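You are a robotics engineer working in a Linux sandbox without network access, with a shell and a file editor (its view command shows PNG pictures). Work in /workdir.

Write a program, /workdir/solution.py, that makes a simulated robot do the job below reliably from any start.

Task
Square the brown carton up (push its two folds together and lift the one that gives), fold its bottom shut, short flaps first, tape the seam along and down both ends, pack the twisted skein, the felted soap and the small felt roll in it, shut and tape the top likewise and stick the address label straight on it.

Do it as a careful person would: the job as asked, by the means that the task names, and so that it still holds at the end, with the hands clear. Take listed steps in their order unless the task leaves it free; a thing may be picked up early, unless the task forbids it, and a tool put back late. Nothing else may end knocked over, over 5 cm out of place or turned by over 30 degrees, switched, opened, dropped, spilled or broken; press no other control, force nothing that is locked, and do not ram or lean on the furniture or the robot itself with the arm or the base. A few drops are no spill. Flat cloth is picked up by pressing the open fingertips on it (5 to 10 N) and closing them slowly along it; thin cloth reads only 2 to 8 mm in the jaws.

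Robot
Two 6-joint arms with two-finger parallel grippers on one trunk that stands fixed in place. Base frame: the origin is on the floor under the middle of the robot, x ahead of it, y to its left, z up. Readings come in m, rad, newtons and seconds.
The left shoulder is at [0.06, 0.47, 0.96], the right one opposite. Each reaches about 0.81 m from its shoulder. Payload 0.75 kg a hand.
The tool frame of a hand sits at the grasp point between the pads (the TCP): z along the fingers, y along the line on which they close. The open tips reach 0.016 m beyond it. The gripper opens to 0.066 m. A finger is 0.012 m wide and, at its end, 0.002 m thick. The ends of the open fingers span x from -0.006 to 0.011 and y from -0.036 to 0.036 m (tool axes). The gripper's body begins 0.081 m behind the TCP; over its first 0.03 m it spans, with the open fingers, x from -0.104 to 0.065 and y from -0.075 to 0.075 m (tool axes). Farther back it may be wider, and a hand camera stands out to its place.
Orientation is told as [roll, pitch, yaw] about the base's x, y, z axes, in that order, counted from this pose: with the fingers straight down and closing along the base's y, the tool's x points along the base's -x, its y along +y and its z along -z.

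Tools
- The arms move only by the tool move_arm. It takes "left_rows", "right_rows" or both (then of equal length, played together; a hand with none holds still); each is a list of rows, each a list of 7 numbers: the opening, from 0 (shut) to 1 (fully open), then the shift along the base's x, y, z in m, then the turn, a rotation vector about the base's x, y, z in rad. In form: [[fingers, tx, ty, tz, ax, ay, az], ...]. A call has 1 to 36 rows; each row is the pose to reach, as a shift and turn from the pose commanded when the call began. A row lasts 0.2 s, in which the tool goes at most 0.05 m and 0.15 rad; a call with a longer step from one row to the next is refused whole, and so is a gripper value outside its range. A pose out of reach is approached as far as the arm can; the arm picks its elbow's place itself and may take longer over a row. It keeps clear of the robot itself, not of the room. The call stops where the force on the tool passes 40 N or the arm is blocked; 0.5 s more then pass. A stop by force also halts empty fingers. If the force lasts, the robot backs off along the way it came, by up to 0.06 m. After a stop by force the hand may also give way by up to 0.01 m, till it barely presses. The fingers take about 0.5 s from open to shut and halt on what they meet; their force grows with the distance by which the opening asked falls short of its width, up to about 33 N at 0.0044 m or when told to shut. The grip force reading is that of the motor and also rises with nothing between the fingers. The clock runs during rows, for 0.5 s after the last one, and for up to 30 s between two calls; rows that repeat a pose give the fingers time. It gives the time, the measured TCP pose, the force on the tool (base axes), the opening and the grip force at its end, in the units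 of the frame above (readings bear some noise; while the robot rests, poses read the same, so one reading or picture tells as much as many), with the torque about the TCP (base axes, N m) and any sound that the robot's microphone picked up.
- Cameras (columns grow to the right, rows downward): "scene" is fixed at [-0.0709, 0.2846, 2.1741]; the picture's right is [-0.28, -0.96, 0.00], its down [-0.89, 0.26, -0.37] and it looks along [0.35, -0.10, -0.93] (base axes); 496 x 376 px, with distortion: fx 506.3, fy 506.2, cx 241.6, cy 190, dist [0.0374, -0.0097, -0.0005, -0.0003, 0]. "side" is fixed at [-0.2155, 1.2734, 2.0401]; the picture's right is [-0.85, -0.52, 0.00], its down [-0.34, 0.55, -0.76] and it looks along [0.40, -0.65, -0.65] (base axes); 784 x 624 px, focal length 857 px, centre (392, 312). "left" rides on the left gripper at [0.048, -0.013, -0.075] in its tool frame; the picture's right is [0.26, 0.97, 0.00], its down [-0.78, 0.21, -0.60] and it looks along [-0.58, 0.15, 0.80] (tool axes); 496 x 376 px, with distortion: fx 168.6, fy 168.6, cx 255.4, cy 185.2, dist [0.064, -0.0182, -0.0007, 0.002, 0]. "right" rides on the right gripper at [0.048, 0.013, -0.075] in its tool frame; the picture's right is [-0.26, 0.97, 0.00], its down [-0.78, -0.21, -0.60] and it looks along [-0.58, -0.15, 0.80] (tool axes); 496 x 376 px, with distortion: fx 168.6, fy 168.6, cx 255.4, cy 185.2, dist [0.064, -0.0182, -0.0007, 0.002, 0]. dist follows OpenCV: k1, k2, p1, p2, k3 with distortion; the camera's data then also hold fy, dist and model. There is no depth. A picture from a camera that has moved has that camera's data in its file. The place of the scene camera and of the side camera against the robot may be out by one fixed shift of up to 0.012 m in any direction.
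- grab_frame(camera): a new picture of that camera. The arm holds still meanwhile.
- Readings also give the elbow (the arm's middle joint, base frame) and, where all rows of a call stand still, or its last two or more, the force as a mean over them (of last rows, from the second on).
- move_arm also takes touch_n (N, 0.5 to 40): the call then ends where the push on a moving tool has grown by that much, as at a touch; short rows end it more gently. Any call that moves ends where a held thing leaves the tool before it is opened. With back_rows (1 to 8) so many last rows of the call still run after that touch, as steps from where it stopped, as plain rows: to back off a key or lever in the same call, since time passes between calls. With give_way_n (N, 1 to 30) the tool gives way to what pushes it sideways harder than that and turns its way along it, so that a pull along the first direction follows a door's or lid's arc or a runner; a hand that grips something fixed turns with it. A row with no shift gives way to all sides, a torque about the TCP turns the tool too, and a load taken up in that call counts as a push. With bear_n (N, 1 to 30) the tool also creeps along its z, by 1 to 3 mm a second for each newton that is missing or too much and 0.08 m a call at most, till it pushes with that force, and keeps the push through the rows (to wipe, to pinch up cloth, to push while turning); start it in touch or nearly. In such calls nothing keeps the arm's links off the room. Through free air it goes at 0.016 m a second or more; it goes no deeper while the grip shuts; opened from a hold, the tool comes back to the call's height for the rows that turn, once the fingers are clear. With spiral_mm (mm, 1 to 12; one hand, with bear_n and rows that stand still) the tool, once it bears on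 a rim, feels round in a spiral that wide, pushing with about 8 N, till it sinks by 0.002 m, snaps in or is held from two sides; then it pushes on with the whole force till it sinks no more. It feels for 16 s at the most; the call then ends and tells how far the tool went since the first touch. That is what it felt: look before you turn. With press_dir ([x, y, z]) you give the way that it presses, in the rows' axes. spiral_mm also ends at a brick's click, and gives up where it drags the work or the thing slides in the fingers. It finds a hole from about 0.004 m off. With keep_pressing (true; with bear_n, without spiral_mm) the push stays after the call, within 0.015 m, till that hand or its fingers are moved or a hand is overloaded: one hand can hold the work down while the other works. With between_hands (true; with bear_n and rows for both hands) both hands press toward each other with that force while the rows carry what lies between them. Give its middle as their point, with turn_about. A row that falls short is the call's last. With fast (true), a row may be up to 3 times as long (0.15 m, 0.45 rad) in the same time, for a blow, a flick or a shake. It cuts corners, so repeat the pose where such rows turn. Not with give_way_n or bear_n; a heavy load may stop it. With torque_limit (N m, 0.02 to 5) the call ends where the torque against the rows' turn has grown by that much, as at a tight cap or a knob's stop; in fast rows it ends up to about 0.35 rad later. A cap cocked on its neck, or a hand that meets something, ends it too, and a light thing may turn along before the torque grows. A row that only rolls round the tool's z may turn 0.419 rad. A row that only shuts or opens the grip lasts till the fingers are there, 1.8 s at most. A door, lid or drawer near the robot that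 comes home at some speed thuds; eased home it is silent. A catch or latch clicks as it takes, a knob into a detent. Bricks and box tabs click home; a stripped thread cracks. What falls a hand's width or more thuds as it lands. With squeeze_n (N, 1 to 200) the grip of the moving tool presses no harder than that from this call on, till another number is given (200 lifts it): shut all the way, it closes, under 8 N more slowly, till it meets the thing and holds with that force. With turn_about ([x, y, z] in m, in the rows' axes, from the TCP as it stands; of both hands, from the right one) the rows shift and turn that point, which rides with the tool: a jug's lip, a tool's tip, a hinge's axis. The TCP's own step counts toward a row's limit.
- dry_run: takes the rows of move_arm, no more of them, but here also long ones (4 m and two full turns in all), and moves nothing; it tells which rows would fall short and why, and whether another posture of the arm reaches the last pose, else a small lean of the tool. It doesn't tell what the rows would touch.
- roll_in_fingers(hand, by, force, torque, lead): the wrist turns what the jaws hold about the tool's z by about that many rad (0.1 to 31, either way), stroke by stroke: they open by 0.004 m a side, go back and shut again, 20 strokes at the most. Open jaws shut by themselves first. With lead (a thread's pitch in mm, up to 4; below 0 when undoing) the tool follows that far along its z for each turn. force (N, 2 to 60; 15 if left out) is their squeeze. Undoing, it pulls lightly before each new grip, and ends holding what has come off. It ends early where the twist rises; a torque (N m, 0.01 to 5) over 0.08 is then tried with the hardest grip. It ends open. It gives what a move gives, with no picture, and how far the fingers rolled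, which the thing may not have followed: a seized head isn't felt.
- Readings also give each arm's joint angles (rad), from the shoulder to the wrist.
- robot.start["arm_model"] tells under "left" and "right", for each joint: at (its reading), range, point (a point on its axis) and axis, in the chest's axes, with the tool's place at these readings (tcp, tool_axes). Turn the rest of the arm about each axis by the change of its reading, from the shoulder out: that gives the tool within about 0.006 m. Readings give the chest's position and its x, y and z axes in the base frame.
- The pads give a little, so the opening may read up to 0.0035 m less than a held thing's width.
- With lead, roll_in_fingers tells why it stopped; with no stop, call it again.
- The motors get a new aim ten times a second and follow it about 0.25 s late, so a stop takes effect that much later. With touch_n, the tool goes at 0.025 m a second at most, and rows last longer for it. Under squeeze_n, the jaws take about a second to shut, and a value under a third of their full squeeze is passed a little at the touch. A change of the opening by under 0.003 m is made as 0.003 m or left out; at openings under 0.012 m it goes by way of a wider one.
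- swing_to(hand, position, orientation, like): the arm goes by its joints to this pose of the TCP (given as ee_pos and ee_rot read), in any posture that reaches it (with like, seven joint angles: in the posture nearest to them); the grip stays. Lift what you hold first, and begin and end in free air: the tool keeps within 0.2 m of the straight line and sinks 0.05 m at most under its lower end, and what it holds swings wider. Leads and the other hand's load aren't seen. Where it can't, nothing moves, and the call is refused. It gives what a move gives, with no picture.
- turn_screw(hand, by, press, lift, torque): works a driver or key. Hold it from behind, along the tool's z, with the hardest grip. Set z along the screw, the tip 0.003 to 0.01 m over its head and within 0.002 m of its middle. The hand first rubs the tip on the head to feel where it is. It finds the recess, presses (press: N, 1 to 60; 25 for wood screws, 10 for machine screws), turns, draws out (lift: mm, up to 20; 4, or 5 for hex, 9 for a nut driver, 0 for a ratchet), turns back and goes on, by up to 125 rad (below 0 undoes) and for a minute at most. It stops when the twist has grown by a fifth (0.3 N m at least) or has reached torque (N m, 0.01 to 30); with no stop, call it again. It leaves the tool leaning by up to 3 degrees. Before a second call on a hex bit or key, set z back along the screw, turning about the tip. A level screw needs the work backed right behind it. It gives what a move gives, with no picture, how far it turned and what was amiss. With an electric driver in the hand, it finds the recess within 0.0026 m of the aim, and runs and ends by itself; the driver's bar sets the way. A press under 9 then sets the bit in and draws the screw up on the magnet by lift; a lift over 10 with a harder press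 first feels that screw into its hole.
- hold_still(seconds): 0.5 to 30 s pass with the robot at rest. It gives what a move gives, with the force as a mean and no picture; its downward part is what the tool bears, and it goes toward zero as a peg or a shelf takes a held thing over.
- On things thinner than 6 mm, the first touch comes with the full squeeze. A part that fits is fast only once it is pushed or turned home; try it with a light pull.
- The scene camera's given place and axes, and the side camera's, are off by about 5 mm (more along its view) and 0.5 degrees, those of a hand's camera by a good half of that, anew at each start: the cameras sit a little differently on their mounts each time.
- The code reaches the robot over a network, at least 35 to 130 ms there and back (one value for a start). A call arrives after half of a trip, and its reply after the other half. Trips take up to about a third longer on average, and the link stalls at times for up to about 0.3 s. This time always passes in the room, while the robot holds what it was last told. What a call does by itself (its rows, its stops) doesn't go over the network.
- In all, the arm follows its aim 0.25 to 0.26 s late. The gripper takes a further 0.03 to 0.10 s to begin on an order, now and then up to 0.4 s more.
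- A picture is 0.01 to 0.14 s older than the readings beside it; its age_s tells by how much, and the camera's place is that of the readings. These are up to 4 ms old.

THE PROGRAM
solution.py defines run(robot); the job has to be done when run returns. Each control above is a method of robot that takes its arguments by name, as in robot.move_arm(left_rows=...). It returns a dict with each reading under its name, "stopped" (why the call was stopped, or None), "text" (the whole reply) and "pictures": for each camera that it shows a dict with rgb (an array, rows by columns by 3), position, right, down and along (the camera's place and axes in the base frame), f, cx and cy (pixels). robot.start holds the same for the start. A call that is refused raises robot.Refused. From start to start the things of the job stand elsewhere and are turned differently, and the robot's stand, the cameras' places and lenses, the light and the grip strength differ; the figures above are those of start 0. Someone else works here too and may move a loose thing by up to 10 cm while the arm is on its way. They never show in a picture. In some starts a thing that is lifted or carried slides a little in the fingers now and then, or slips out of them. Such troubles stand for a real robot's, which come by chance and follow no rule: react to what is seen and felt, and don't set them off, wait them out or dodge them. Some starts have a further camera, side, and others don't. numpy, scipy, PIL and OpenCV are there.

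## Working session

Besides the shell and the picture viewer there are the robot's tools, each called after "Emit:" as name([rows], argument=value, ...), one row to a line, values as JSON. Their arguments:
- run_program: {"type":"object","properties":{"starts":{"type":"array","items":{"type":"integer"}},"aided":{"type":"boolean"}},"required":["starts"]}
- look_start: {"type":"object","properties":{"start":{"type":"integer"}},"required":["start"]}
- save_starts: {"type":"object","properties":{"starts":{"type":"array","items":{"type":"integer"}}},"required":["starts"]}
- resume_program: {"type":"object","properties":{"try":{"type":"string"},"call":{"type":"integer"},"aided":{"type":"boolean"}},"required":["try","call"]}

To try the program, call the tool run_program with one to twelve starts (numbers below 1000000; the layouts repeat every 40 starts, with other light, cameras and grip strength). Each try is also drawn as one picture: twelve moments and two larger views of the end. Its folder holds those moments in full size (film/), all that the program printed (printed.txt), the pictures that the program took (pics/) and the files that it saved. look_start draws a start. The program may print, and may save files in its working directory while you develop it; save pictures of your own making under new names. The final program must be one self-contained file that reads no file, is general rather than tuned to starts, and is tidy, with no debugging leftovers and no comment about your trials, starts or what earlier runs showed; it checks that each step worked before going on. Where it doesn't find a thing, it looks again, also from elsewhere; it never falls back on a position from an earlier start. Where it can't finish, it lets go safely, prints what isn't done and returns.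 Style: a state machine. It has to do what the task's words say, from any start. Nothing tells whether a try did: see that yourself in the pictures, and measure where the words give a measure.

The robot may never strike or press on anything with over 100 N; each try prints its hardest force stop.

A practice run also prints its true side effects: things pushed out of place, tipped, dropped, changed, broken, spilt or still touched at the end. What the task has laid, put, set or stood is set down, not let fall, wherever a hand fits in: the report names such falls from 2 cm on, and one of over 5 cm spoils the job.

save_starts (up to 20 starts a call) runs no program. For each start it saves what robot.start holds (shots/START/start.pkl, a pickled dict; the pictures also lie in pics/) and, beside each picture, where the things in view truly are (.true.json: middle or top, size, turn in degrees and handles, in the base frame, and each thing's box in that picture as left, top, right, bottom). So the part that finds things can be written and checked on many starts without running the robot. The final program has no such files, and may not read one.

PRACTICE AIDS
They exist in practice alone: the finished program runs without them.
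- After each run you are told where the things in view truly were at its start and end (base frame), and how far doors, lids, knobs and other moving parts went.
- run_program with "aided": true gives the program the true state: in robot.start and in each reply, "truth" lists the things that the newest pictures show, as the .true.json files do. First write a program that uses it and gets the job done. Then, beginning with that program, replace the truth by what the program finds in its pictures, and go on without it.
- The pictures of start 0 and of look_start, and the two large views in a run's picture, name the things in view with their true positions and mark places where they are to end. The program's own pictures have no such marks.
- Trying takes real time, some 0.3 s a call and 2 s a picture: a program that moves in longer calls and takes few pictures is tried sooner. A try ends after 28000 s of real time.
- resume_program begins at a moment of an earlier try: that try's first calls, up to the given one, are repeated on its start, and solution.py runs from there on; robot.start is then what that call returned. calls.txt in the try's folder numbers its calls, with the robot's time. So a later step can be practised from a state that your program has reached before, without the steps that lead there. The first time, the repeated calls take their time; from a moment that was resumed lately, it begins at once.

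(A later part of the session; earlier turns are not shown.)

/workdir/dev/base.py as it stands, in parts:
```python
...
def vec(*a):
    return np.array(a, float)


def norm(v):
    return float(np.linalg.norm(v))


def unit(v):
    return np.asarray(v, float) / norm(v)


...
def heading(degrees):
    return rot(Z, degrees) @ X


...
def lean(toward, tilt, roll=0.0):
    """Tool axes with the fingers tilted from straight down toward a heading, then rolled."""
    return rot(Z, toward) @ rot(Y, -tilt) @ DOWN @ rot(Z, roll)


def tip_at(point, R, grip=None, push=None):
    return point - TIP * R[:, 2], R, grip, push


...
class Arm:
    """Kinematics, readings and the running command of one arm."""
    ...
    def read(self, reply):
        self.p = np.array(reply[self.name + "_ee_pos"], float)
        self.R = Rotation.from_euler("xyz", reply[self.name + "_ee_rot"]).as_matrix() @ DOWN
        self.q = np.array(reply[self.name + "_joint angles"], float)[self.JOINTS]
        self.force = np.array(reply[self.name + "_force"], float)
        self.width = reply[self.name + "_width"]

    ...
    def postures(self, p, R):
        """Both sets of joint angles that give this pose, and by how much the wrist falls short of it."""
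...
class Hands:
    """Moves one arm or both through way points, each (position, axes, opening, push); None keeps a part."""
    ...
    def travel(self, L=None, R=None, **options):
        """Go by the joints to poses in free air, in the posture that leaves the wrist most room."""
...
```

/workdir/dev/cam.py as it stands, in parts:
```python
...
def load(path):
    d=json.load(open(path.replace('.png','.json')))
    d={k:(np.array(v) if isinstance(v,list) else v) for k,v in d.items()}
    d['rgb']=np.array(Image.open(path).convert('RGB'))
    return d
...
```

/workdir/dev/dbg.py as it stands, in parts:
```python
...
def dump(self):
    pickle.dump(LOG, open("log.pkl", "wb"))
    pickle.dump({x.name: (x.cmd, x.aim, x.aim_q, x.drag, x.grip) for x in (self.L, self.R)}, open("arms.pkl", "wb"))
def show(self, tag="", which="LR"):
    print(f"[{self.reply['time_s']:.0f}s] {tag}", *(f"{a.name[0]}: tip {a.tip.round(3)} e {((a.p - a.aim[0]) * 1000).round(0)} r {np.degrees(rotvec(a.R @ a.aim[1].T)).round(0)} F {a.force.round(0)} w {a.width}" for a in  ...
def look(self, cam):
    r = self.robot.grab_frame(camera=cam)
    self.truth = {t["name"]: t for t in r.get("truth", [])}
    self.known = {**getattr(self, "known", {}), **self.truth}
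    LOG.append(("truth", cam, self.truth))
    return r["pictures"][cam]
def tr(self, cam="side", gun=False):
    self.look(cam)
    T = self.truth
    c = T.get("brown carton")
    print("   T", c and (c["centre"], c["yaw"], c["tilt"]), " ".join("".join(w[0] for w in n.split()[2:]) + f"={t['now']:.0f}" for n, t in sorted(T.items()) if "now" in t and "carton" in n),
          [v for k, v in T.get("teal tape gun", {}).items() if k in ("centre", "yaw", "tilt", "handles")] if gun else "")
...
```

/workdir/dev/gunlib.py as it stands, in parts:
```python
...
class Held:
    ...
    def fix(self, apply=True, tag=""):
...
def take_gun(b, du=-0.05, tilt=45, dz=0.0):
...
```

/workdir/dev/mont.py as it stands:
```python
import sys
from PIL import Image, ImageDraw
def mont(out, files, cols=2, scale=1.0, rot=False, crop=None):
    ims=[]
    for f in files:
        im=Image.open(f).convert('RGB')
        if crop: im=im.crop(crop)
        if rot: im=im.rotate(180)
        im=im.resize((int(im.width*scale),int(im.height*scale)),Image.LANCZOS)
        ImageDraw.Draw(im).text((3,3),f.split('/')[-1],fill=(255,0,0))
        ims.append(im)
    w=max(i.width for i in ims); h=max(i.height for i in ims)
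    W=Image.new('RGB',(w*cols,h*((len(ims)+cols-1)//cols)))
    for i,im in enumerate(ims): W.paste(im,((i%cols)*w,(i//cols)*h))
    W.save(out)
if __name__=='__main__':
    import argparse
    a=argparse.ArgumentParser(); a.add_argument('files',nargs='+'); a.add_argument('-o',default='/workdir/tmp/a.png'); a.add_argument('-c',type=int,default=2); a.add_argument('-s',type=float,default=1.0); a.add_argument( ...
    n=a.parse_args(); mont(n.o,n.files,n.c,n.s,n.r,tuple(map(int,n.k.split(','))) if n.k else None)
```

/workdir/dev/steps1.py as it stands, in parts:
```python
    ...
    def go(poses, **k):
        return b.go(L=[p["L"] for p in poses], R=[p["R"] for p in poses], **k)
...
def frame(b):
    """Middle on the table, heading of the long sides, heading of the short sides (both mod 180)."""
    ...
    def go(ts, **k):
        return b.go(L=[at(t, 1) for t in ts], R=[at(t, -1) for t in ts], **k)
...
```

View /workdir/start0/pics/000_side.png

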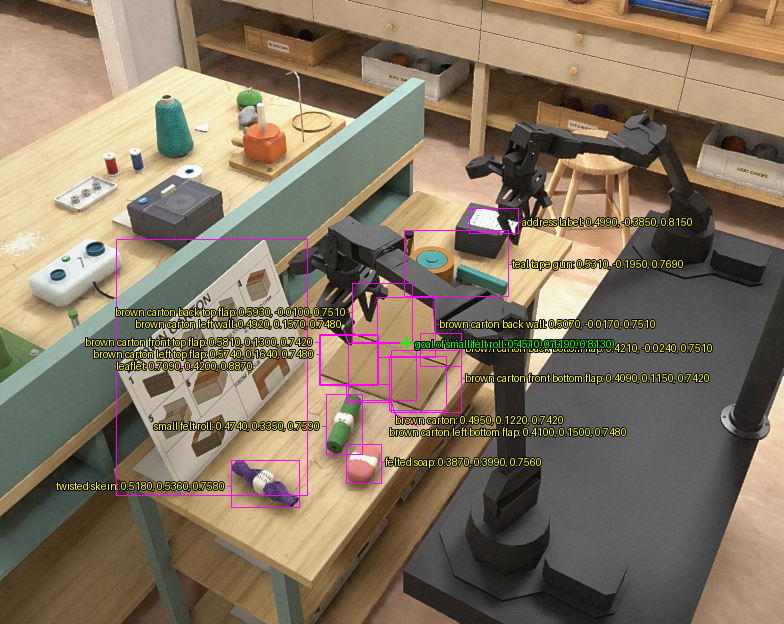

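```bash
cd /workdir; ls runs/011_start1/pics runs/011_start4/pics | grep png | tr '\n' ' '; for r in 012 013 014 015 016 017 018 019 020; do echo; echo $r; ls runs/${r}_start1/pics | grep png | tr '\n' ' '; done; python3 dev/mont.py -s 1.0 -c 1 runs/041_start2/pics/186_side.png
```

```text
000_left.png 000_right.png 000_scene.png 000_side.png 003_left.png 004_right.png 012_left.png 013_right.png 020_left.png 021_right.png 028_left.png 029_right.png 036_left.png 037_right.png 044_left.png 045_right.png 052_left.png 053_right.png 060_left.png 061_right.png 068_left.png 069_right.png 076_left.png 077_right.png 084_left.png 085_right.png 092_left.png 093_right.png 100_left.png 101_right.png 108_left.png 109_right.png 116_left.png 117_right.png 124_left.png 125_right.png 132_left.png 133_right.png 140_left.png 141_right.png 147_left.png 148_right.png 156_left.png 157_right.png 163_left.png 164_right.png 171_left.png 172_right.png 179_left.png 180_right.png 187_left.png 188_right.png 000_left.png 000_right.png 000_scene.png 000_side.png 003_left.png 004_right.png 011_left.png 013_right.png 019_left.png 020_right.png 027_left.png 028_right.png 035_left.png 036_right.png 043_left.png 044_right.png 052_left.png 053_right.png 060_left.png 061_right.png 068_left.png 069_right.png 076_left.png 077_right.png 084_left.png 085_right.png 092_left.png 093_right.png 100_left.png 101_right.png 108_left.png 109_right.png 116_left.png 117_right.png 124_left.png 125_right.png 132_left.png 133_right.png 140_left.png 141_right.png 147_left.png 148_right.png 155_left.png 156_right.png 163_left.png 164_right.png 171_left.png 172_right.png 179_left.png 180_right.png 187_left.png 188_right.png 
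012
000_left.png 000_right.png 000_scene.png 000_side.png 012_side.png 013_left.png 014_right.png 016_side.png 019_side.png 021_side.png 024_side.png 026_side.png 029_side.png 032_side.png 
013
000_left.png 000_right.png 000_scene.png 000_side.png 011_side.png 012_left.png 013_right.png 015_side.png 018_side.png 020_side.png 023_side.png 025_side.png 028_side.png 031_side.png 
014
000_left.png 000_right.png 000_scene.png 000_side.png 010_side.png 011_left.png 012_right.png 014_side.png 017_side.png 019_side.png 022_side.png 024_side.png 027_side.png 030_side.png 
015
000_left.png 000_right.png 000_scene.png 000_side.png 
016
000_left.png 000_right.png 000_scene.png 000_side.png 007_side.png 010_side.png 012_side.png 014_side.png 015_left.png 016_right.png 018_side.png 021_side.png 023_side.png 025_side.png 028_side.png 030_side.png 033_side.png 
017
000_left.png 000_right.png 000_scene.png 000_side.png 007_side.png 010_side.png 011_right.png 013_side.png 014_right.png 016_side.png 017_right.png 020_side.png 021_right.png 
018
000_left.png 000_right.png 000_scene.png 000_side.png 007_side.png 010_side.png 012_side.png 015_side.png 017_side.png 019_side.png 022_side.png 
019
000_left.png 000_right.png 000_scene.png 000_side.png 007_side.png 010_side.png 012_side.png 014_side.png 017_side.png 019_side.png 021_side.png 024_side.png 027_side.png 
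020
000_left.png 000_right.png 000_scene.png 000_side.png 007_side.png 010_side.png 012_side.png 014_side.png 017_side.png 019_side.png 021_side.png 025_side.png 028_side.png 031_side.png 034_side.png 
```

View /workdir/tmp/a.png

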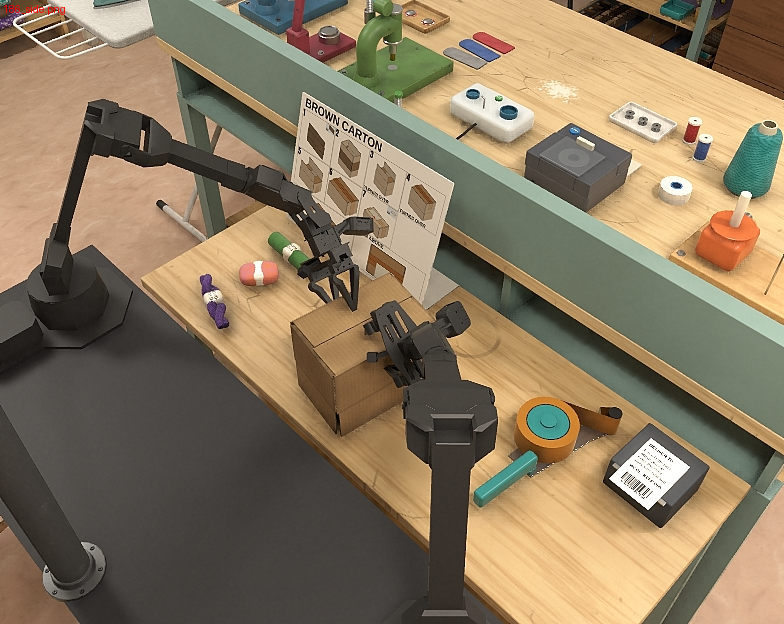

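```bash
cd /workdir; python3 dev/mont.py -s 4 -c 1 -k 450,370,720,540 runs/041_start2/pics/186_side.png; cat dev/e12.py | head -60; ls tmp
```

```text
def run(robot):
    b = Hands(robot)
    c, yaw, _ = b.pose(); b.tr()
    stand_up(b, c, yaw, vec(0.38, 0.0, 0), -105)
    b.look("side"); print([v for k, v in b.truth.items() if k in ("brown carton", "brown carton inside", "brown carton left wall", "brown carton right wall")])
    b.dump()
a.png
b.png
m0.png
m1.png
```

View /workdir/tmp/a.png

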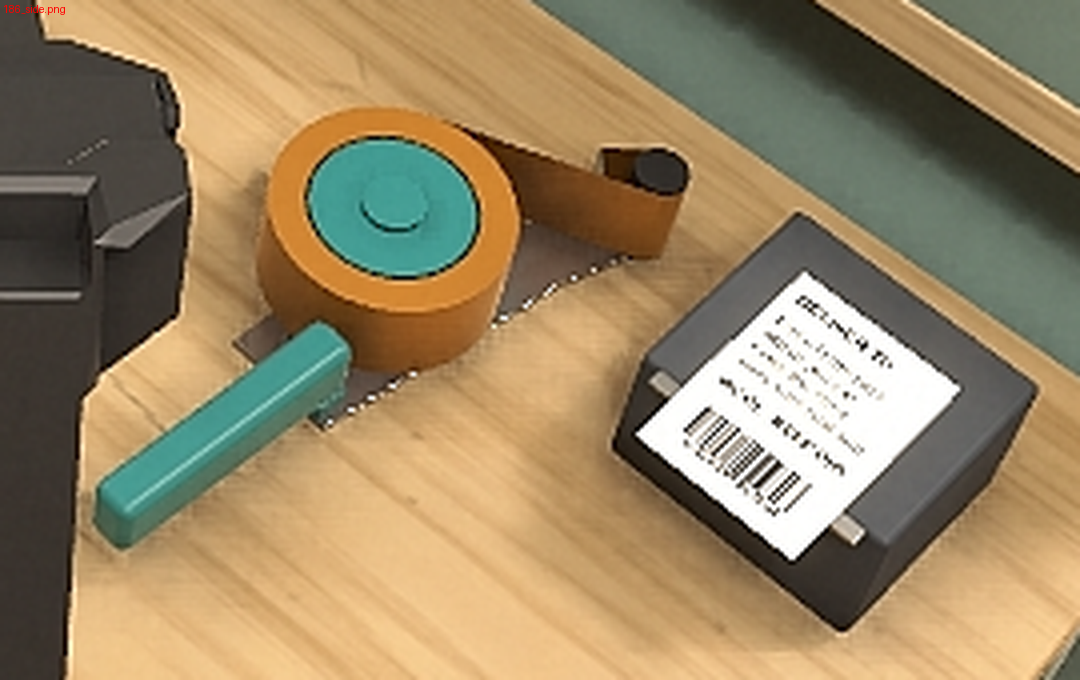

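```bash
cd /workdir/dev; python3 - <<'E'
import pickle
s=pickle.load(open('../shots/2/start.pkl','rb'))
print(s['arm_model']['left']['range'])
E
cat > e24.py <<'E'
def run(robot):
    b = Hands(robot); b.L.push = b.R.push = 0 * Z
    c, ya, yb = frame(b); print(c, ya, yb)
    s = heading(ya); n = heading(ya + 90); top = c + 0.1745 * Z
    b.go(R=(b.R.p - 0.002 * Z, None, None, -12 * Z))
    b.go(L=(b.L.p + 0.07 * Z - 0.04 * n,), free="L"); b.tr()
    R = lean(ya + 180, 40)
    at = top + 0.07 * s
    b.travel(L=tip_at(at + 0.08 * Z - 0.02 * n, R, 0.6)); b.joints()
    b.go(L=tip_at(at + 0.04 * Z - 0.02 * n, R, 0.6), free="L"); b.show("over", "L"); b.tr()
    b.go(L=tip_at(at + 0.002 * Z, R, 0.6, -18 * Z), step=0.01); b.show("down", "L"); b.tr()
    b.go(R=(b.R.p + 0.08 * Z + 0.06 * n, None, None, 0 * Z), free="R"); b.show("alone", "L"); b.tr(); b.look("left")
    b.travel(R=(vec(0.42, -0.3, 0.95), lean(-6, 45), 1))
    h = take_gun(b)
    far = top - 0.119 * s
    b.go(R=(b.R.aim[0] + 0.12 * Z,), free="R")
    b.travel(R=h.at(far - 0.04 * s + 0.03 * Z, s, -70)); b.joints(); h.fix(tag="behind")
    b.go(R=h.at(far - 0.02 * s - 0.05 * Z, s, -70), free="R"); h.fix(tag="near wall"); b.look("left")
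    print(repr(h.p), repr(h.R))
    b.dump()
E
cat base.py dbg.py gunlib.py steps1.py e24.py > ../solution.py
```

```text
[[-3.05433, 3.05433], [-1.81514, 1.22173], [0.0, 0.0], [0.03491, 3.10669], [-3.05433, 3.05433], [-1.8326, 2.19911], [-3.05433, 3.05433]]
```

Emit:
resume_program(try="041_start2", call=151, aided=true)

```text
start 2: the program ran to its end; ended at 217 s after 26 calls; force stops 1, the hardest at 40 N; side effects: order back bottom is still touched; order front bottom is still touched; order gun is still touched; picture: runs/042_start2/film.png
truly, at the start (base frame, m): brown carton middle [0.379, 0.138, 0.742], turned -82.0 degrees; twisted skein middle [0.294, 0.369, 0.758], turned -112.0 degrees; brown carton inside top [0.335, 0.132, 0.813], turned -82.0 degrees; felted soap middle [0.41, 0.369, 0.756], turned 144.0 degrees; small felt roll middle [0.496, 0.365, 0.759], turned -94.0 degrees; address label middle [0.541, -0.487, 0.815], turned -92.0 degrees; brown carton back bottom flap middle [0.312, -0.013, 0.751], turned to 0.0 degrees (shut 90.0, open 0.0); brown carton back wall middle [0.398, -0.001, 0.751], turned to 178.0 degrees (shut 90.0, open 0.0); leaflet middle [0.634, 0.27, 0.887], turned -90.0 degrees; brown carton left wall middle [0.374, 0.172, 0.748], turned to 2.0 degrees (shut 90.0, open 0.0); brown carton left top flap middle [0.456, 0.184, 0.748], turned to 0.0 degrees (shut 90.0, open 0.0); brown carton front bottom flap middle [0.293, 0.126, 0.742], turned to 0.0 degrees (shut 90.0, open 0.0); brown carton left bottom flap middle [0.292, 0.161, 0.748], turned to 0.0 degrees (shut 90.0, open 0.0); brown carton back top flap middle [0.483, 0.011, 0.751], turned to 0.0 degrees (shut 90.0, open 0.0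); brown carton front top flap middle [0.464, 0.149, 0.742], turned to 0.0 degrees (shut 90.0, open 0.0); teal tape gun middle [0.481, -0.309, 0.769], turned -6.0 degrees
truly, at the end (base frame, m): brown carton middle [0.389, 0.104, 0.861], turned -174.0 degrees; twisted skein middle [0.294, 0.369, 0.758], turned -112.0 degrees; brown carton inside top [0.397, 0.033, 0.906], turned -174.0 degrees; felted soap middle [0.41, 0.369, 0.756], turned 144.0 degrees; small felt roll middle [0.496, 0.365, 0.759], turned -94.0 degrees; address label middle [0.541, -0.487, 0.815], turned -92.0 degrees; brown carton right bottom flap middle [0.322, 0.023, 0.899], turned to 104.5 degrees (shut 90.0, open 0.0); brown carton right wall middle [0.287, 0.02, 0.861], turned to 87.2 degrees (shut 90.0, open 0.0); teal tape gun middle [0.562, -0.057, 0.97], turned -164.0 degrees; brown carton front bottom flap middle [0.393, 0.068, 0.914], turned to 87.0 degrees (shut 90.0, open 0.0); brown carton back bottom flap middle [0.394, -0.004, 0.912], turned to 89.8 degrees (shut 90.0, open 0.0); brown carton back wall middle [0.398, -0.04, 0.861], turned to 92.8 degrees (shut 90.0, open 0.0); brown carton left bottom flap middle [0.464, 0.041, 0.906], turned to 93.0 degrees (shut 90.0, open 0.0); brown carton right top flap middle [0.287, 0.021, 0.779], turned to 0.0 degrees (shut 90.0, open 0.0); brown carton front top flap middle [0.389, 0.104, 0.775], turned to -0.1 degrees (shut 90.0, open 0.0); brown carton back top flap middle [0.398, -0.039, 0.775], turned to 0.1 degrees (shut 90.0, open 0.0)
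truly, parts that move: brown carton back bottom flap turns from 90 (shut) to 0 (open) degrees: 0 at the start, 0 to 91.5 on the way, 89.8 at the end; brown carton back wall turns from 90 (shut) to 0 (open) degrees: 178 at the start, 90.9 to 178 on the way, 92.8 at the end; brown carton left wall turns from 90 (shut) to 0 (open) degrees: 2 at the start, 2 to 88.3 on the way, 87.2 at the end; brown carton left top flap turns from 90 (shut) to 0 (open) degrees: 0 at the start, 0 to 0 on the way, -0 at the end; brown carton front bottom flap turns from 90 (shut) to 0 (open) degrees: 0 at the start, 0 to 90.6 on the way, 87 at the end; brown carton left bottom flap turns from 90 (shut) to 0 (open) degrees: 0 at the start, 0 to 102.3 on the way, 93 at the end; brown carton back top flap turns from 90 (shut) to 0 (open) degrees: 0 at the start, -2 to 9.1 on the way, 0.1 at the end; brown carton front top flap turns from 90 (shut) to 0 (open) degrees: 0 at the start, -0.1 to 2.4 on the way, -0.1 at the end
[0.3776 0.0103 0.74  ] 171.0 -100.8
   T ([0.392, 0.082, 0.861], 171.0, 90) bbf=91 btf=-2 bw=92 fbf=52 ftf=2 lbf=97 ltf=-0 rbf=107 rtf=0 rw=88 
   q [ 1.3   0.27  1.58 -0.7   1.11  1.41] [0.76 0.35 1.86 1.1  0.52 0.05]
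[192s] over l: tip [0.309 0.041 0.952] e [-3.  0. -2.] r [-0.  0. -0.] F [-1. -1.  4.] w 0.04
   T ([0.391, 0.082, 0.861], 171.0, 90) bbf=91 btf=-2 bw=92 fbf=52 ftf=2 lbf=99 ltf=-0 rbf=111 rtf=0 rw=88 
  STOP stopped in row 8 (right hand): the force on the tool passed its limit at 40 N (the readings are from after the stop); the commanded pose is now the measured one
[194s] down l: tip [0.311 0.033 0.919] e [0. 0. 0.] r [0. 0. 0.] F [-1. -1.  6.] w 0.0404
   T ([0.391, 0.08, 0.861], 171.0, 90) bbf=92 btf=-0 bw=92 fbf=90 ftf=1 lbf=102 ltf=-0 rbf=117 rtf=0 rw=88 
[196s] alone l: tip [0.31  0.032 0.92 ] e [-0. -1.  1.] r [-0. -0. -0.] F [-2. -2.  6.] w 0.0404
   T ([0.391, 0.08, 0.861], 171.0, 90) bbf=91 btf=-0 bw=92 fbf=89 ftf=0 lbf=93 ltf=-0 rbf=105 rtf=0 rw=88 
   G [0.481, -0.309, 0.769] -6.0 0 [0.74, 0.798] [[0.386, -0.316, 0.769]] | in hand [ 97. -11. 179.] [163. -26. 112.] ['teal tape gun']
   lifted roller [ 0.624 -0.338  0.892] off(uvw) [ 6. 30.  8.] rot [ 0. -1.  6.] yaw 2.0 tilt 1 z [0.858, 0.921] F [ 0.  1. -9.] w 0.0219 []
   q [ 1.31  0.38  1.64 -0.81  0.99  1.57] [0.45 0.93 0.26 0.86 1.66 2.59]
   behind roller [ 0.415 -0.095  0.906] off(uvw) [  1. -22.  28.] rot [  2. -12.  -3.] yaw -158.0 tilt 78 z [0.847, 1.184] F [-5. -3. -4.] w 0.0217 []
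  REACH right short by 0.054 going to [ 0.563 -0.057  1.026] q [0.42 0.99 0.43 1.03 1.4  2.31]
   near wall roller [ 0.468 -0.058  0.853] off(uvw) [ 3. -1. 24.] rot [ 1. -7.  0.] yaw -164.0 tilt 83 z [0.803, 1.138] F [-3. -3. -3.] w 0.0217 []
array([-0.1789, -0.0226,  0.0976]) array([[-0.902 ,  0.0109, -0.4316],
       [ 0.0556,  0.9943, -0.0911],
       [ 0.4281, -0.1062, -0.8975]])
```

```bash
cd /workdir; tail -28 runs/042_start2/calls.txt; ls runs/042_start2/pics | grep png; python3 dev/mont.py -s 0.8 -c 2 $(ls runs/042_start2/pics/*side.png | tail -4)
```

```text
150 183.1 s grab_frame
151 184.3 s move_arm
152 184.3 s grab_frame
153 186.0 s move_arm
154 187.2 s move_arm
155 187.2 s grab_frame
156 190.8 s move_arm
157 191.8 s move_arm
158 191.9 s grab_frame
159 194.3 s move_arm
160 194.4 s grab_frame
161 196.0 s move_arm
162 196.1 s grab_frame
163 196.2 s grab_frame
164 200.4 s move_arm
165 200.5 s grab_frame
166 201.7 s move_arm
167 202.9 s move_arm
168 204.1 s move_arm
169 205.9 s move_arm
170 207.7 s move_arm
171 207.7 s grab_frame
172 209.1 s move_arm
173 215.1 s move_arm
174 215.2 s grab_frame
175 216.6 s move_arm
176 216.7 s grab_frame
177 216.8 s grab_frame
187_side.png
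191_side.png
194_side.png
196_side.png
199_side.png
200_left.png
202_side.png
209_side.png
212_side.png
214_side.png
215_left.png
```

View /workdir/tmp/a.png

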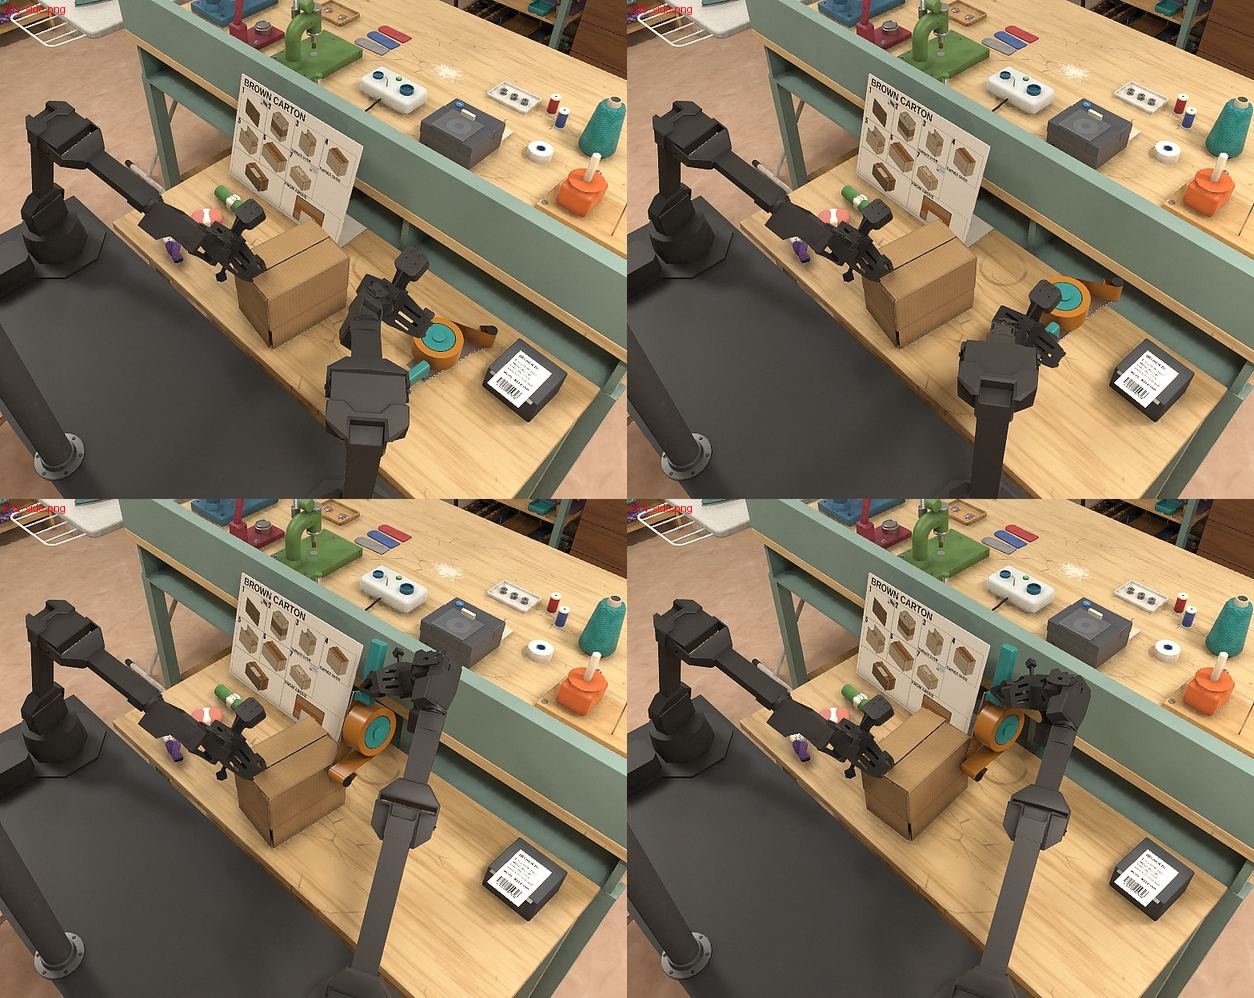

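```bash
cd /workdir/dev; cat > reach1.py <<'E'
exec(open('base.py').read())
import pickle
np.set_printoptions(precision=2, suppress=True, linewidth=200)
S=pickle.load(open('../shots/2/start.pkl','rb'))
A=Arm('right',S); L=Arm('left',S)
ROLLER = vec(0.1415, -0.0505, 0)
def gunpose(point,s,psi,tilt=45,du=-0.05):
    Rg=lean(0,tilt); p=vec(du,-0.018,0)
    hR=Rg.T; hp=Rg.T@(ROLLER-p)
    u = math.cos(math.radians(psi)) * s + math.sin(math.radians(psi)) * Z; w = np.cross(Z, s)
    R = np.column_stack([u, np.cross(w, u), w]) @ hR.T
    return point - R @ hp, R
def margin(arm,p,R):
    both,short=arm.postures(p,R)
    reach=norm(p-arm.hand*R[:,2]-arm.shoulder)
    q=both[0] if both[0][4]>0 else both[1]
    return reach,q
if __name__=='__main__':
  for tilt in (45,20):
    for c,az in (((0.378,0.01),-9),((0.36,-0.05),0),((0.38,-0.05),30),((0.40,-0.05),60),((0.38,-0.05),90),((0.38,-0.05),-45)):
        s=heading(az+180); top=vec(*c,0.9145)
        print('tilt',tilt,'c',c,'az',az)
        for name,pt,psis in (('far-hi',top-0.135*s+0.02*Z,(-95,-75)),('far',top-0.119*s-0.05*Z,(-95,-75,-45)),('top0',top-0.1*s+0.012*Z,(-95,-135)),('top1',top+0.1*s+0.012*Z,(-95,-135,-180)),('near',top+0.119*s-0.05*Z,(-150,-180,-225))):
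            print('   ',name,*[f"{psi}: {margin(A,*gunpose(pt,s,psi,tilt))[0]:.2f} {margin(A,*gunpose(pt,s,psi,tilt))[1][3:]}" for psi in psis])
E
python3 reach1.py
```

```text
tilt 45 c (0.378, 0.01) az -9
    far-hi -95: 0.62 [0.48 1.34 2.37] -75: 0.69 [0.74 1.51 2.44]
    far -95: 0.58 [0.52 1.08 2.24] -75: 0.65 [0.74 1.43 2.39] -45: 0.73 [1.05 1.64 2.53]
    top0 -95: 0.59 [0.46 1.26 2.38] -135: 0.46 [-0.67  0.42  2.96]
    top1 -95: 0.51 [0.25 0.86 2.66] -135: 0.45 [-1.05  0.8  -2.73] -180: 0.43 [-1.8   1.35 -2.32]
    near -150: 0.42 [-1.49  0.98 -2.3 ] -180: 0.44 [-1.79  1.4  -2.22] -225: 0.51 [-2.3   1.88 -2.48]
tilt 45 c (0.36, -0.05) az 0
    far-hi -95: 0.60 [0.6  1.46 2.2 ] -75: 0.68 [0.8  1.64 2.31]
    far -95: 0.56 [0.66 1.15 1.99] -75: 0.64 [0.79 1.56 2.25] -45: 0.74 [1.04 1.78 2.45]
    top0 -95: 0.58 [0.61 1.28 2.12] -135: 0.40 [-0.08  0.26  2.27]
    top1 -95: 0.46 [0.48 0.91 2.31] -135: 0.36 [-1.06  0.65 -2.77] -180: 0.31 [-1.87  1.41 -2.06]
    near -150: 0.31 [-1.64  0.93 -2.11] -180: 0.32 [-1.84  1.47 -1.91] -225: 0.42 [-2.23  2.13 -2.14]
tilt 45 c (0.38, -0.05) az 30
    far-hi -95: 0.70 [0.78 1.68 1.82] -75: 0.80 [0.85 1.86 2.01]
    far -95: 0.66 [0.77 1.62 1.76] -75: 0.76 [0.83 1.81 1.95] -45: 0.87 [0.98 2.04 2.25]
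    top0 -95: 0.67 [0.78 1.68 1.83] -135: 0.44 [1.06 0.79 0.82]
    top1 -95: 0.50 [0.77 1.42 1.65] -135: 0.29 [0.97 0.65 0.99] -180: 0.08 [-3.07  1.52 -1.57]
    near -150: 0.15 [ 2.35  0.37 -0.53] -180: 0.10 [-2.81  2.17 -1.38] -225: 0.33 [ 2.34  2.61 -2.69]
tilt 45 c (0.4, -0.05) az 60
    far-hi -95: 0.77 [0.83 1.94 1.5 ] -75: 0.87 [0.82 2.11 1.72]
    far -95: 0.73 [0.81 1.89 1.43] -75: 0.83 [0.79 2.06 1.66] -45: 0.95 [0.85 2.29 2.01]
    top0 -95: 0.74 [0.84 1.96 1.49] -135: 0.53 [1.05 1.42 0.61]
    top1 -95: 0.58 [0.81 2.01 1.34] -135: 0.39 [1.02 1.59 0.29] -180: 0.25 [ 1.23  1.71 -1.2 ]
    near -150: 0.28 [ 1.11  1.53 -0.4 ] -180: 0.25 [ 1.14  1.63 -1.44] -225: 0.41 [ 1.17  2.06 -2.3 ]
tilt 45 c (0.38, -0.05) az 90
    far-hi -95: 0.79 [0.8  2.19 1.22] -75: 0.86 [0.72 2.33 1.44]
    far -95: 0.75 [0.76 2.15 1.14] -75: 0.83 [0.67 2.28 1.37] -45: 0.93 [0.63 2.48 1.7 ]
    top0 -95: 0.76 [0.8  2.22 1.19] -135: 0.60 [1.09 2.   0.63]
    top1 -95: 0.64 [0.78 2.44 1.06] -135: 0.52 [0.87 2.13 0.12] -180: 0.46 [ 0.96  2.15 -0.9 ]
    near -150: 0.47 [ 0.81  2.02 -0.42] -180: 0.47 [ 0.87  2.1  -1.03] -225: 0.56 [ 1.11  2.46 -1.59]
tilt 45 c (0.38, -0.05) az -45
    far-hi -95: 0.50 [0.08 0.84 2.9 ] -75: 0.51 [0.59 1.   2.63]
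    far -95: 0.45 [0.06 0.6  2.94] -75: 0.47 [0.69 0.79 2.49] -45: 0.50 [1.14 1.16 2.33]
    top0 -95: 0.49 [-0.    0.8   3.02] -135: 0.48 [-1.07  1.04 -2.63]
    top1 -95: 0.51 [-0.43  0.95 -2.64] -135: 0.59 [-1.03  1.49 -2.73] -180: 0.63 [-1.55  1.71 -3.02]
    near -150: 0.61 [-1.21  1.61 -2.79] -180: 0.65 [-1.54  1.72 -2.92] -225: 0.66 [-2.06  1.79  3.1 ]
tilt 20 c (0.378, 0.01) az -9
    far-hi -95: 0.56 [1.08 0.9  1.84] -75: 0.62 [1.08 1.18 2.28]
    far -95: 0.53 [1.28 0.78 1.54] -75: 0.59 [1.19 1.06 2.04] -45: 0.66 [1.32 1.29 2.44]
    top0 -95: 0.54 [1.14 0.81 1.75] -135: 0.42 [2.12 0.27 0.13]
    top1 -95: 0.43 [1.21 0.39 1.73] -135: 0.38 [-2.08  0.35 -1.77] -180: 0.36 [-2.35  1.11 -1.99]
    near -150: 0.35 [-2.3   0.78 -1.64] -180: 0.37 [-2.34  1.23 -1.9 ] -225: 0.43 [-2.65  1.69 -2.4 ]
tilt 20 c (0.36, -0.05) az 0
    far-hi -95: 0.55 [1.17 1.1  1.69] -75: 0.62 [1.16 1.36 2.18]
    far -95: 0.51 [1.3  1.   1.42] -75: 0.59 [1.22 1.26 1.95] -45: 0.67 [1.33 1.46 2.39]
    top0 -95: 0.52 [1.21 1.03 1.59] -135: 0.38 [1.82 0.55 0.31]
    top1 -95: 0.39 [1.34 0.67 1.49] -135: 0.29 [-2.76  0.22 -1.17] -180: 0.24 [-2.51  1.26 -1.79]
    near -150: 0.24 [-2.56  0.82 -1.42] -180: 0.25 [-2.46  1.45 -1.67] -225: 0.35 [-2.75  2.03 -2.23]
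tilt 20 c (0.38, -0.05) az 30
    far-hi -95: 0.67 [1.22 1.6  1.72] -75: 0.75 [1.25 1.69 1.99]
    far -95: 0.64 [1.22 1.57 1.63] -75: 0.72 [1.24 1.67 1.91] -45: 0.82 [1.31 1.79 2.29]
    top0 -95: 0.64 [1.22 1.6  1.73] -135: 0.46 [1.42 1.22 0.49]
    top1 -95: 0.46 [1.24 1.44 1.31] -135: 0.29 [1.48 1.18 0.37] -180: 0.13 [ 2.04  1.5  -1.43]
    near -150: 0.17 [ 1.8   1.2  -0.46] -180: 0.13 [ 2.04  1.74 -1.89] -225: 0.30 [ 1.76  1.95 -2.83]
tilt 20 c (0.4, -0.05) az 60
    far-hi -95: 0.77 [1.27 1.96 1.55] -75: 0.84 [1.26 2.03 1.84]
    far -95: 0.74 [1.24 1.94 1.46] -75: 0.81 [1.23 2.01 1.76] -45: 0.90 [1.26 2.1  2.18]
    top0 -95: 0.73 [1.27 1.98 1.55] -135: 0.57 [1.31 1.83 0.66]
    top1 -95: 0.57 [1.2  2.08 1.34] -135: 0.42 [1.12 1.94 0.21] -180: 0.32 [ 0.99  1.89 -1.12]
    near -150: 0.35 [ 0.99  1.85 -0.44] -180: 0.32 [ 0.9   1.79 -1.31] -225: 0.43 [ 0.93  1.89 -2.22]
tilt 20 c (0.38, -0.05) az 90
    far-hi -95: 0.80 [1.27 2.29 1.42] -75: 0.86 [1.24 2.33 1.72]
    far -95: 0.77 [1.2  2.27 1.31] -75: 0.83 [1.17 2.31 1.61] -45: 0.90 [1.16 2.37 2.06]
    top0 -95: 0.77 [1.26 2.32 1.4 ] -135: 0.65 [1.38 2.29 0.74]
    top1 -95: 0.65 [1.3  2.55 1.39] -135: 0.56 [1.03 2.5  0.26] -180: 0.51 [ 0.75  2.42 -0.96]
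    near -150: 0.52 [ 0.73  2.38 -0.41] -180: 0.51 [ 0.62  2.35 -1.1 ] -225: 0.58 [ 0.74  2.49 -1.8 ]
tilt 20 c (0.38, -0.05) az -45
    far-hi -95: 0.42 [0.93 0.22 2.07] -75: 0.43 [1.35 0.53 1.91]
    far -95: 0.38 [2.23 0.17 0.76] -75: 0.39 [1.78 0.49 1.43] -45: 0.43 [1.79 0.89 1.75]
    top0 -95: 0.41 [0.68 0.13 2.35] -135: 0.40 [-1.74  0.61 -2.01]
    top1 -95: 0.44 [-1.25  0.47 -1.85] -135: 0.50 [-1.44  1.   -2.25] -180: 0.55 [-1.71  1.29 -2.67]
    near -150: 0.52 [-1.56  1.14 -2.27] -180: 0.56 [-1.71  1.31 -2.64] -225: 0.58 [-2.06  1.43 -3.04]
```

```bash
cd /workdir/dev; cat >> gunlib.py <<'E'
def nominal(b, tilt=45, du=-0.05):
    h = Held(b, vec(0, 0, 0), 0); Rg = lean(0, tilt)
    h.R, h.p = Rg.T, Rg.T @ (ROLLER - vec(du, -0.018, 0))
    return h
def tape(b):
    return {k: v for k, v in b.truth.items() if "tape" in k and "gun" not in k}
E
cat > e25.py <<'E'
def run(robot):
    b = Hands(robot); b.L.grip = 0.6; b.R.grip = 0; b.R.push = 3.5 * Z
    c, ya, yb = frame(b); print(c, ya, yb)
    s = heading(ya); n = heading(ya + 90); top = c + 0.1745 * Z
    h = nominal(b); h.fix()
    far = top - 0.119 * s
    b.go(R=(b.R.aim[0] + 0.08 * Z,), free="R")
    b.travel(R=h.at(far - 0.02 * s - 0.03 * Z + 0.16 * n, s, -95)); b.joints(); h.fix(tag="beside")
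    b.go(R=h.at(far - 0.02 * s - 0.05 * Z + 0.05 * n, s, -95), free="R"); h.fix(tag="near wall")
    b.go(R=h.at(far - 0.015 * s - 0.05 * Z, s, -95), free="R"); h.fix(tag="near wall"); b.joints()
    b.go(R=h.at(far - 0.01 * s - 0.05 * Z, s, -95), free="R"); h.fix(tag="near wall"); b.tr()
    b.go(R=(*h.at(far - 0.05 * Z, s, -95), None, 3.5 * Z + 5 * s), step=0.005); h.fix(False, "pressed"); b.tr()
    for z in (-0.03, -0.01):
        b.go(R=h.at(far + z * Z, s, -95), step=0.005); h.fix(False, f"{z}"); b.tr()
    edge = top - 0.107 * s
    b.go(R=[(*h.at(edge + 0.012 * d, s, -95), None, 3.5 * Z - 6 * d) for d in (-s, unit(Z - 2 * s), unit(Z - s), unit(2 * Z - s), Z)], step=0.005); h.fix(False, "edge"); b.tr()
    b.go(R=h.at(edge + 0.012 * Z + 0.05 * s, s, -95), step=0.008); h.fix(False, "top"); b.tr(); b.look("left"); print(list(b.truth))
    print(repr(h.p), repr(h.R))
    b.dump()
E
cat base.py dbg.py gunlib.py steps1.py e25.py > ../solution.py
```

```text
(no output)
```

Emit:
resume_program(try="042_start2", call=170, aided=true)

```text
start 2: the program ran to its end; ended at 229 s after 28 calls; force stops 2, the hardest at 40 N; side effects: order back bottom is still touched; order gun is still touched; picture: runs/043_start2/film.png
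truly, at the start (base frame, m): brown carton middle [0.379, 0.138, 0.742], turned -82.0 degrees; twisted skein middle [0.294, 0.369, 0.758], turned -112.0 degrees; brown carton inside top [0.335, 0.132, 0.813], turned -82.0 degrees; felted soap middle [0.41, 0.369, 0.756], turned 144.0 degrees; small felt roll middle [0.496, 0.365, 0.759], turned -94.0 degrees; address label middle [0.541, -0.487, 0.815], turned -92.0 degrees; brown carton back bottom flap middle [0.312, -0.013, 0.751], turned to 0.0 degrees (shut 90.0, open 0.0); brown carton back wall middle [0.398, -0.001, 0.751], turned to 178.0 degrees (shut 90.0, open 0.0); leaflet middle [0.634, 0.27, 0.887], turned -90.0 degrees; brown carton left wall middle [0.374, 0.172, 0.748], turned to 2.0 degrees (shut 90.0, open 0.0); brown carton left top flap middle [0.456, 0.184, 0.748], turned to 0.0 degrees (shut 90.0, open 0.0); brown carton front bottom flap middle [0.293, 0.126, 0.742], turned to 0.0 degrees (shut 90.0, open 0.0); brown carton left bottom flap middle [0.292, 0.161, 0.748], turned to 0.0 degrees (shut 90.0, open 0.0); brown carton back top flap middle [0.483, 0.011, 0.751], turned to 0.0 degrees (shut 90.0, open 0.0); brown carton front top flap middle [0.464, 0.149, 0.742], turned to 0.0 degrees (shut 90.0, open 0.0); teal tape gun middle [0.481, -0.309, 0.769], turned -6.0 degrees
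truly, at the end (base frame, m): brown carton middle [0.39, 0.077, 0.861], turned 170.0 degrees; twisted skein middle [0.294, 0.369, 0.758], turned -112.0 degrees; brown carton inside top [0.377, 0.007, 0.906], turned 170.0 degrees; felted soap middle [0.41, 0.369, 0.756], turned 144.0 degrees; small felt roll middle [0.496, 0.365, 0.759], turned -94.0 degrees; address label middle [0.541, -0.487, 0.815], turned -92.0 degrees; brown carton right bottom flap middle [0.305, 0.019, 0.899], turned to 104.5 degrees (shut 90.0, open 0.0); brown carton right wall middle [0.271, 0.025, 0.861], turned to 89.1 degrees (shut 90.0, open 0.0); brown carton front bottom flap middle [0.384, 0.042, 0.914], turned to 86.8 degrees (shut 90.0, open 0.0); teal tape gun middle [0.474, -0.002, 1.076], turned -10.0 degrees; brown carton back bottom flap middle [0.369, -0.029, 0.912], turned to 89.4 degrees (shut 90.0, open 0.0); brown carton back wall middle [0.363, -0.064, 0.861], turned to 90.9 degrees (shut 90.0, open 0.0); brown carton left bottom flap middle [0.446, -0.006, 0.906], turned to 93.0 degrees (shut 90.0, open 0.0); brown carton right top flap middle [0.271, 0.026, 0.779], turned to 0.0 degrees (shut 90.0, open 0.0); brown carton front top flap middle [0.39, 0.077, 0.775], turned to 0.1 degrees (shut 90.0, open 0.0); brown carton back top flap middle [0.363, -0.064, 0.775], turned to 0.4 degrees (shut 90.0, open 0.0)
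truly, parts that move: brown carton back bottom flap turns from 90 (shut) to 0 (open) degrees: 0 at the start, 0 to 91.5 on the way, 89.4 at the end; brown carton back wall turns from 90 (shut) to 0 (open) degrees: 178 at the start, 90.9 to 178 on the way, 90.9 at the end; brown carton left wall turns from 90 (shut) to 0 (open) degrees: 2 at the start, 2 to 2 on the way, 2 at the end; brown carton left top flap turns from 90 (shut) to 0 (open) degrees: 0 at the start, 0 to 0 on the way, 0 at the end; brown carton front bottom flap turns from 90 (shut) to 0 (open) degrees: 0 at the start, 0 to 90.6 on the way, 86.8 at the end; brown carton left bottom flap turns from 90 (shut) to 0 (open) degrees: 0 at the start, 0 to 102.3 on the way, 93 at the end; brown carton back top flap turns from 90 (shut) to 0 (open) degrees: 0 at the start, -2 to 0.6 on the way, 0.4 at the end; brown carton front top flap turns from 90 (shut) to 0 (open) degrees: 0 at the start, -0.2 to 2.4 on the way, 0.1 at the end
5, 1.172] F [-13.  -8. -10.] w 0.0219 []
   q [ 1.31  0.38  1.64 -0.81  0.99  1.56] [0.6  0.78 0.52 0.6  1.27 2.32]
   near wall roller [ 0.505 -0.015  0.846] off(uvw) [ 0. -1.  1.] rot [ 0. -0.  0.] yaw -28.0 tilt 89 z [0.831, 1.148] F [26. 16. -0.] w 0.0219 []
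   T ([0.391, 0.079, 0.861], 171.0, 90) bbf=90 btf=0 bw=92 fbf=88 ftf=0 lbf=93 rbf=105 rtf=0 rw=88 
  STOP stopped in row 2 (right hand): the force on the tool passed its limit at 40 N (the readings are from after the stop); the commanded pose is now the measured one
   pressed roller [ 0.494 -0.017  0.831] off(uvw) [-0.  1.  1.] rot [ 0. -0.  0.] yaw -49.0 tilt 87 z [0.816, 1.132] F [-13.  -9.  -8.] w 0.0219 []
   T ([0.391, 0.079, 0.861], 171.0, 90) bbf=90 btf=0 bw=92 fbf=86 ftf=-0 lbf=93 rbf=105 rtf=0 rw=88 
   -0.03 roller [ 0.501 -0.007  0.887] off(uvw) [-0.  3. -1.] rot [-0.  0.  1.] yaw -9.0 tilt 90 z [0.873, 1.192] F [ 2.  1. -8.] w 0.0219 []
   T ([0.391, 0.079, 0.861], 171.0, 90) bbf=90 btf=0 bw=92 fbf=86 ftf=-0 lbf=93 rbf=105 rtf=0 rw=88 
  REACH right short by 0.002 going to [ 0.512 -0.018  1.105] q [0.62 0.77 0.43 0.56 1.35 2.39]
   -0.01 roller [ 0.503 -0.005  0.93 ] off(uvw) [-2.  3. -2.] rot [-0.  0.  0.] yaw 3.0 tilt 92 z [0.915, 1.236] F [-4. -3. -5.] w 0.0219 []
   T ([0.391, 0.079, 0.861], 171.0, 90) bbf=89 btf=1 bw=92 fbf=86 ftf=-0 lbf=93 rbf=105 rtf=0 rw=88 
  REACH right short by 0.009 going to [ 0.498 -0.018  1.126] q [0.64 0.73 0.43 0.55 1.38 2.43]
   edge roller [ 0.484 -0.005  0.929] off(uvw) [-0.  3.  0.] rot [-0.  0.  0.] yaw -8.0 tilt 90 z [0.916, 1.235] F [ 8.  6. -2.] w 0.0219 []
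   T ([0.391, 0.079, 0.861], 171.0, 90) bbf=89 btf=0 bw=92 fbf=86 ftf=-0 lbf=93 rbf=105 rtf=0 rw=88 
  TEXT heard: rip
   top roller [0.44  0.003 0.93 ] off(uvw) [-1.  3.  2.] rot [ 0. -0.  1.] yaw -10.0 tilt 90 z [0.916, 1.236] F [13. 11.  5.] w 0.0219 []
   T ([0.39, 0.077, 0.861], 170.0, 90) bbf=89 btf=0 bw=91 fbf=87 ftf=0 lbf=93 rbf=104 rtf=0 rw=89 
['brown carton', 'twisted skein', 'brown carton inside', 'felted soap', 'small felt roll', 'address label', 'brown carton right bottom flap', 'brown carton right wall', 'brown carton front bottom flap', 'teal tape gun', 'brown carton back bottom flap', 'brown carton back wall', 'brown carton left bottom flap', 'brown carton right top flap', 'brown carton front top flap', 'brown carton back top flap']
array([-0.1424, -0.0177,  0.1432]) array([[-0.7183,  0.0635, -0.6929],
       [ 0.0937,  0.9956, -0.0059],
       [ 0.6894, -0.0691, -0.721 ]])
```

```bash
cd /workdir; head -12 runs/043_start2/printed.txt; ls runs/043_start2/pics | grep png | tr '\n' ' '; python3 dev/mont.py -s 2.5 -c 2 -k 270,180,520,440 $(ls runs/043_start2/pics/*side.png | tail -3 | head -1) $(ls runs/043_start2/pics/*side.png | tail -1) -o tmp/m0.png; python3 dev/mont.py -r -s 2 -c 1 $(ls runs/043_start2/pics/*left.png | tail -1) -o tmp/m1.png; python3 dev/mont.py -c 1 tmp/m0.png tmp/m1.png
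```

```text
[0.3777 0.0092 0.74  ] 171.0 -100.7
    roller [ 0.624 -0.338  0.889] off(uvw) [ 3. 34.  3.] rot [ 0. -0.  6.] yaw 2.0 tilt 1 z [0.858, 0.921] F [  1.   0. -10.] w 0.0219 []
   q [ 1.31  0.38  1.64 -0.81  0.99  1.56] [0.38 0.3  1.25 0.69 1.23 2.02]
   beside roller [ 0.47  -0.172  0.886] off(uvw) [  7. -19.   1.] rot [ 0. -2. -1.] yaw -49.0 tilt 87 z [0.871, 1.189] F [-9. -4. -8.] w 0.0219 []
   near wall roller [ 0.505 -0.059  0.871] off(uvw) [-1. -1. -2.] rot [-0.  0. -0.] yaw -12.0 tilt 90 z [0.857, 1.175] F [-11.  -7.  -8.] w 0.0219 []
   near wall roller [ 0.508 -0.007  0.868] off(uvw) [-1. -0. -3.] rot [-0.  1. -0.] yaw -5.0 tilt 90 z [0.855, 1.172] F [-13.  -8. -10.] w 0.0219 []
   q [ 1.31  0.38  1.64 -0.81  0.99  1.56] [0.6  0.78 0.52 0.6  1.27 2.32]
   near wall roller [ 0.505 -0.015  0.846] off(uvw) [ 0. -1.  1.] rot [ 0. -0.  0.] yaw -28.0 tilt 89 z [0.831, 1.148] F [26. 16. -0.] w 0.0219 []
   T ([0.391, 0.079, 0.861], 171.0, 90) bbf=90 btf=0 bw=92 fbf=88 ftf=0 lbf=93 rbf=105 rtf=0 rw=88 
  STOP stopped in row 2 (right hand): the force on the tool passed its limit at 40 N (the readings are from after the stop); the commanded pose is now the measured one
   pressed roller [ 0.494 -0.017  0.831] off(uvw) [-0.  1.  1.] rot [ 0. -0.  0.] yaw -49.0 tilt 87 z [0.816, 1.132] F [-13.  -9.  -8.] w 0.0219 []
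   T ([0.391, 0.079, 0.861], 171.0, 90) bbf=90 btf=0 bw=92 fbf=86 ftf=-0 lbf=93 rbf=105 rtf=0 rw=88 
210_side.png 211_side.png 214_side.png 216_side.png 219_side.png 221_side.png 222_side.png 224_side.png 225_side.png 227_side.png 228_side.png 230_side.png 231_side.png 233_side.png 234_side.png 237_side.png 238_side.png 239_left.png 
```

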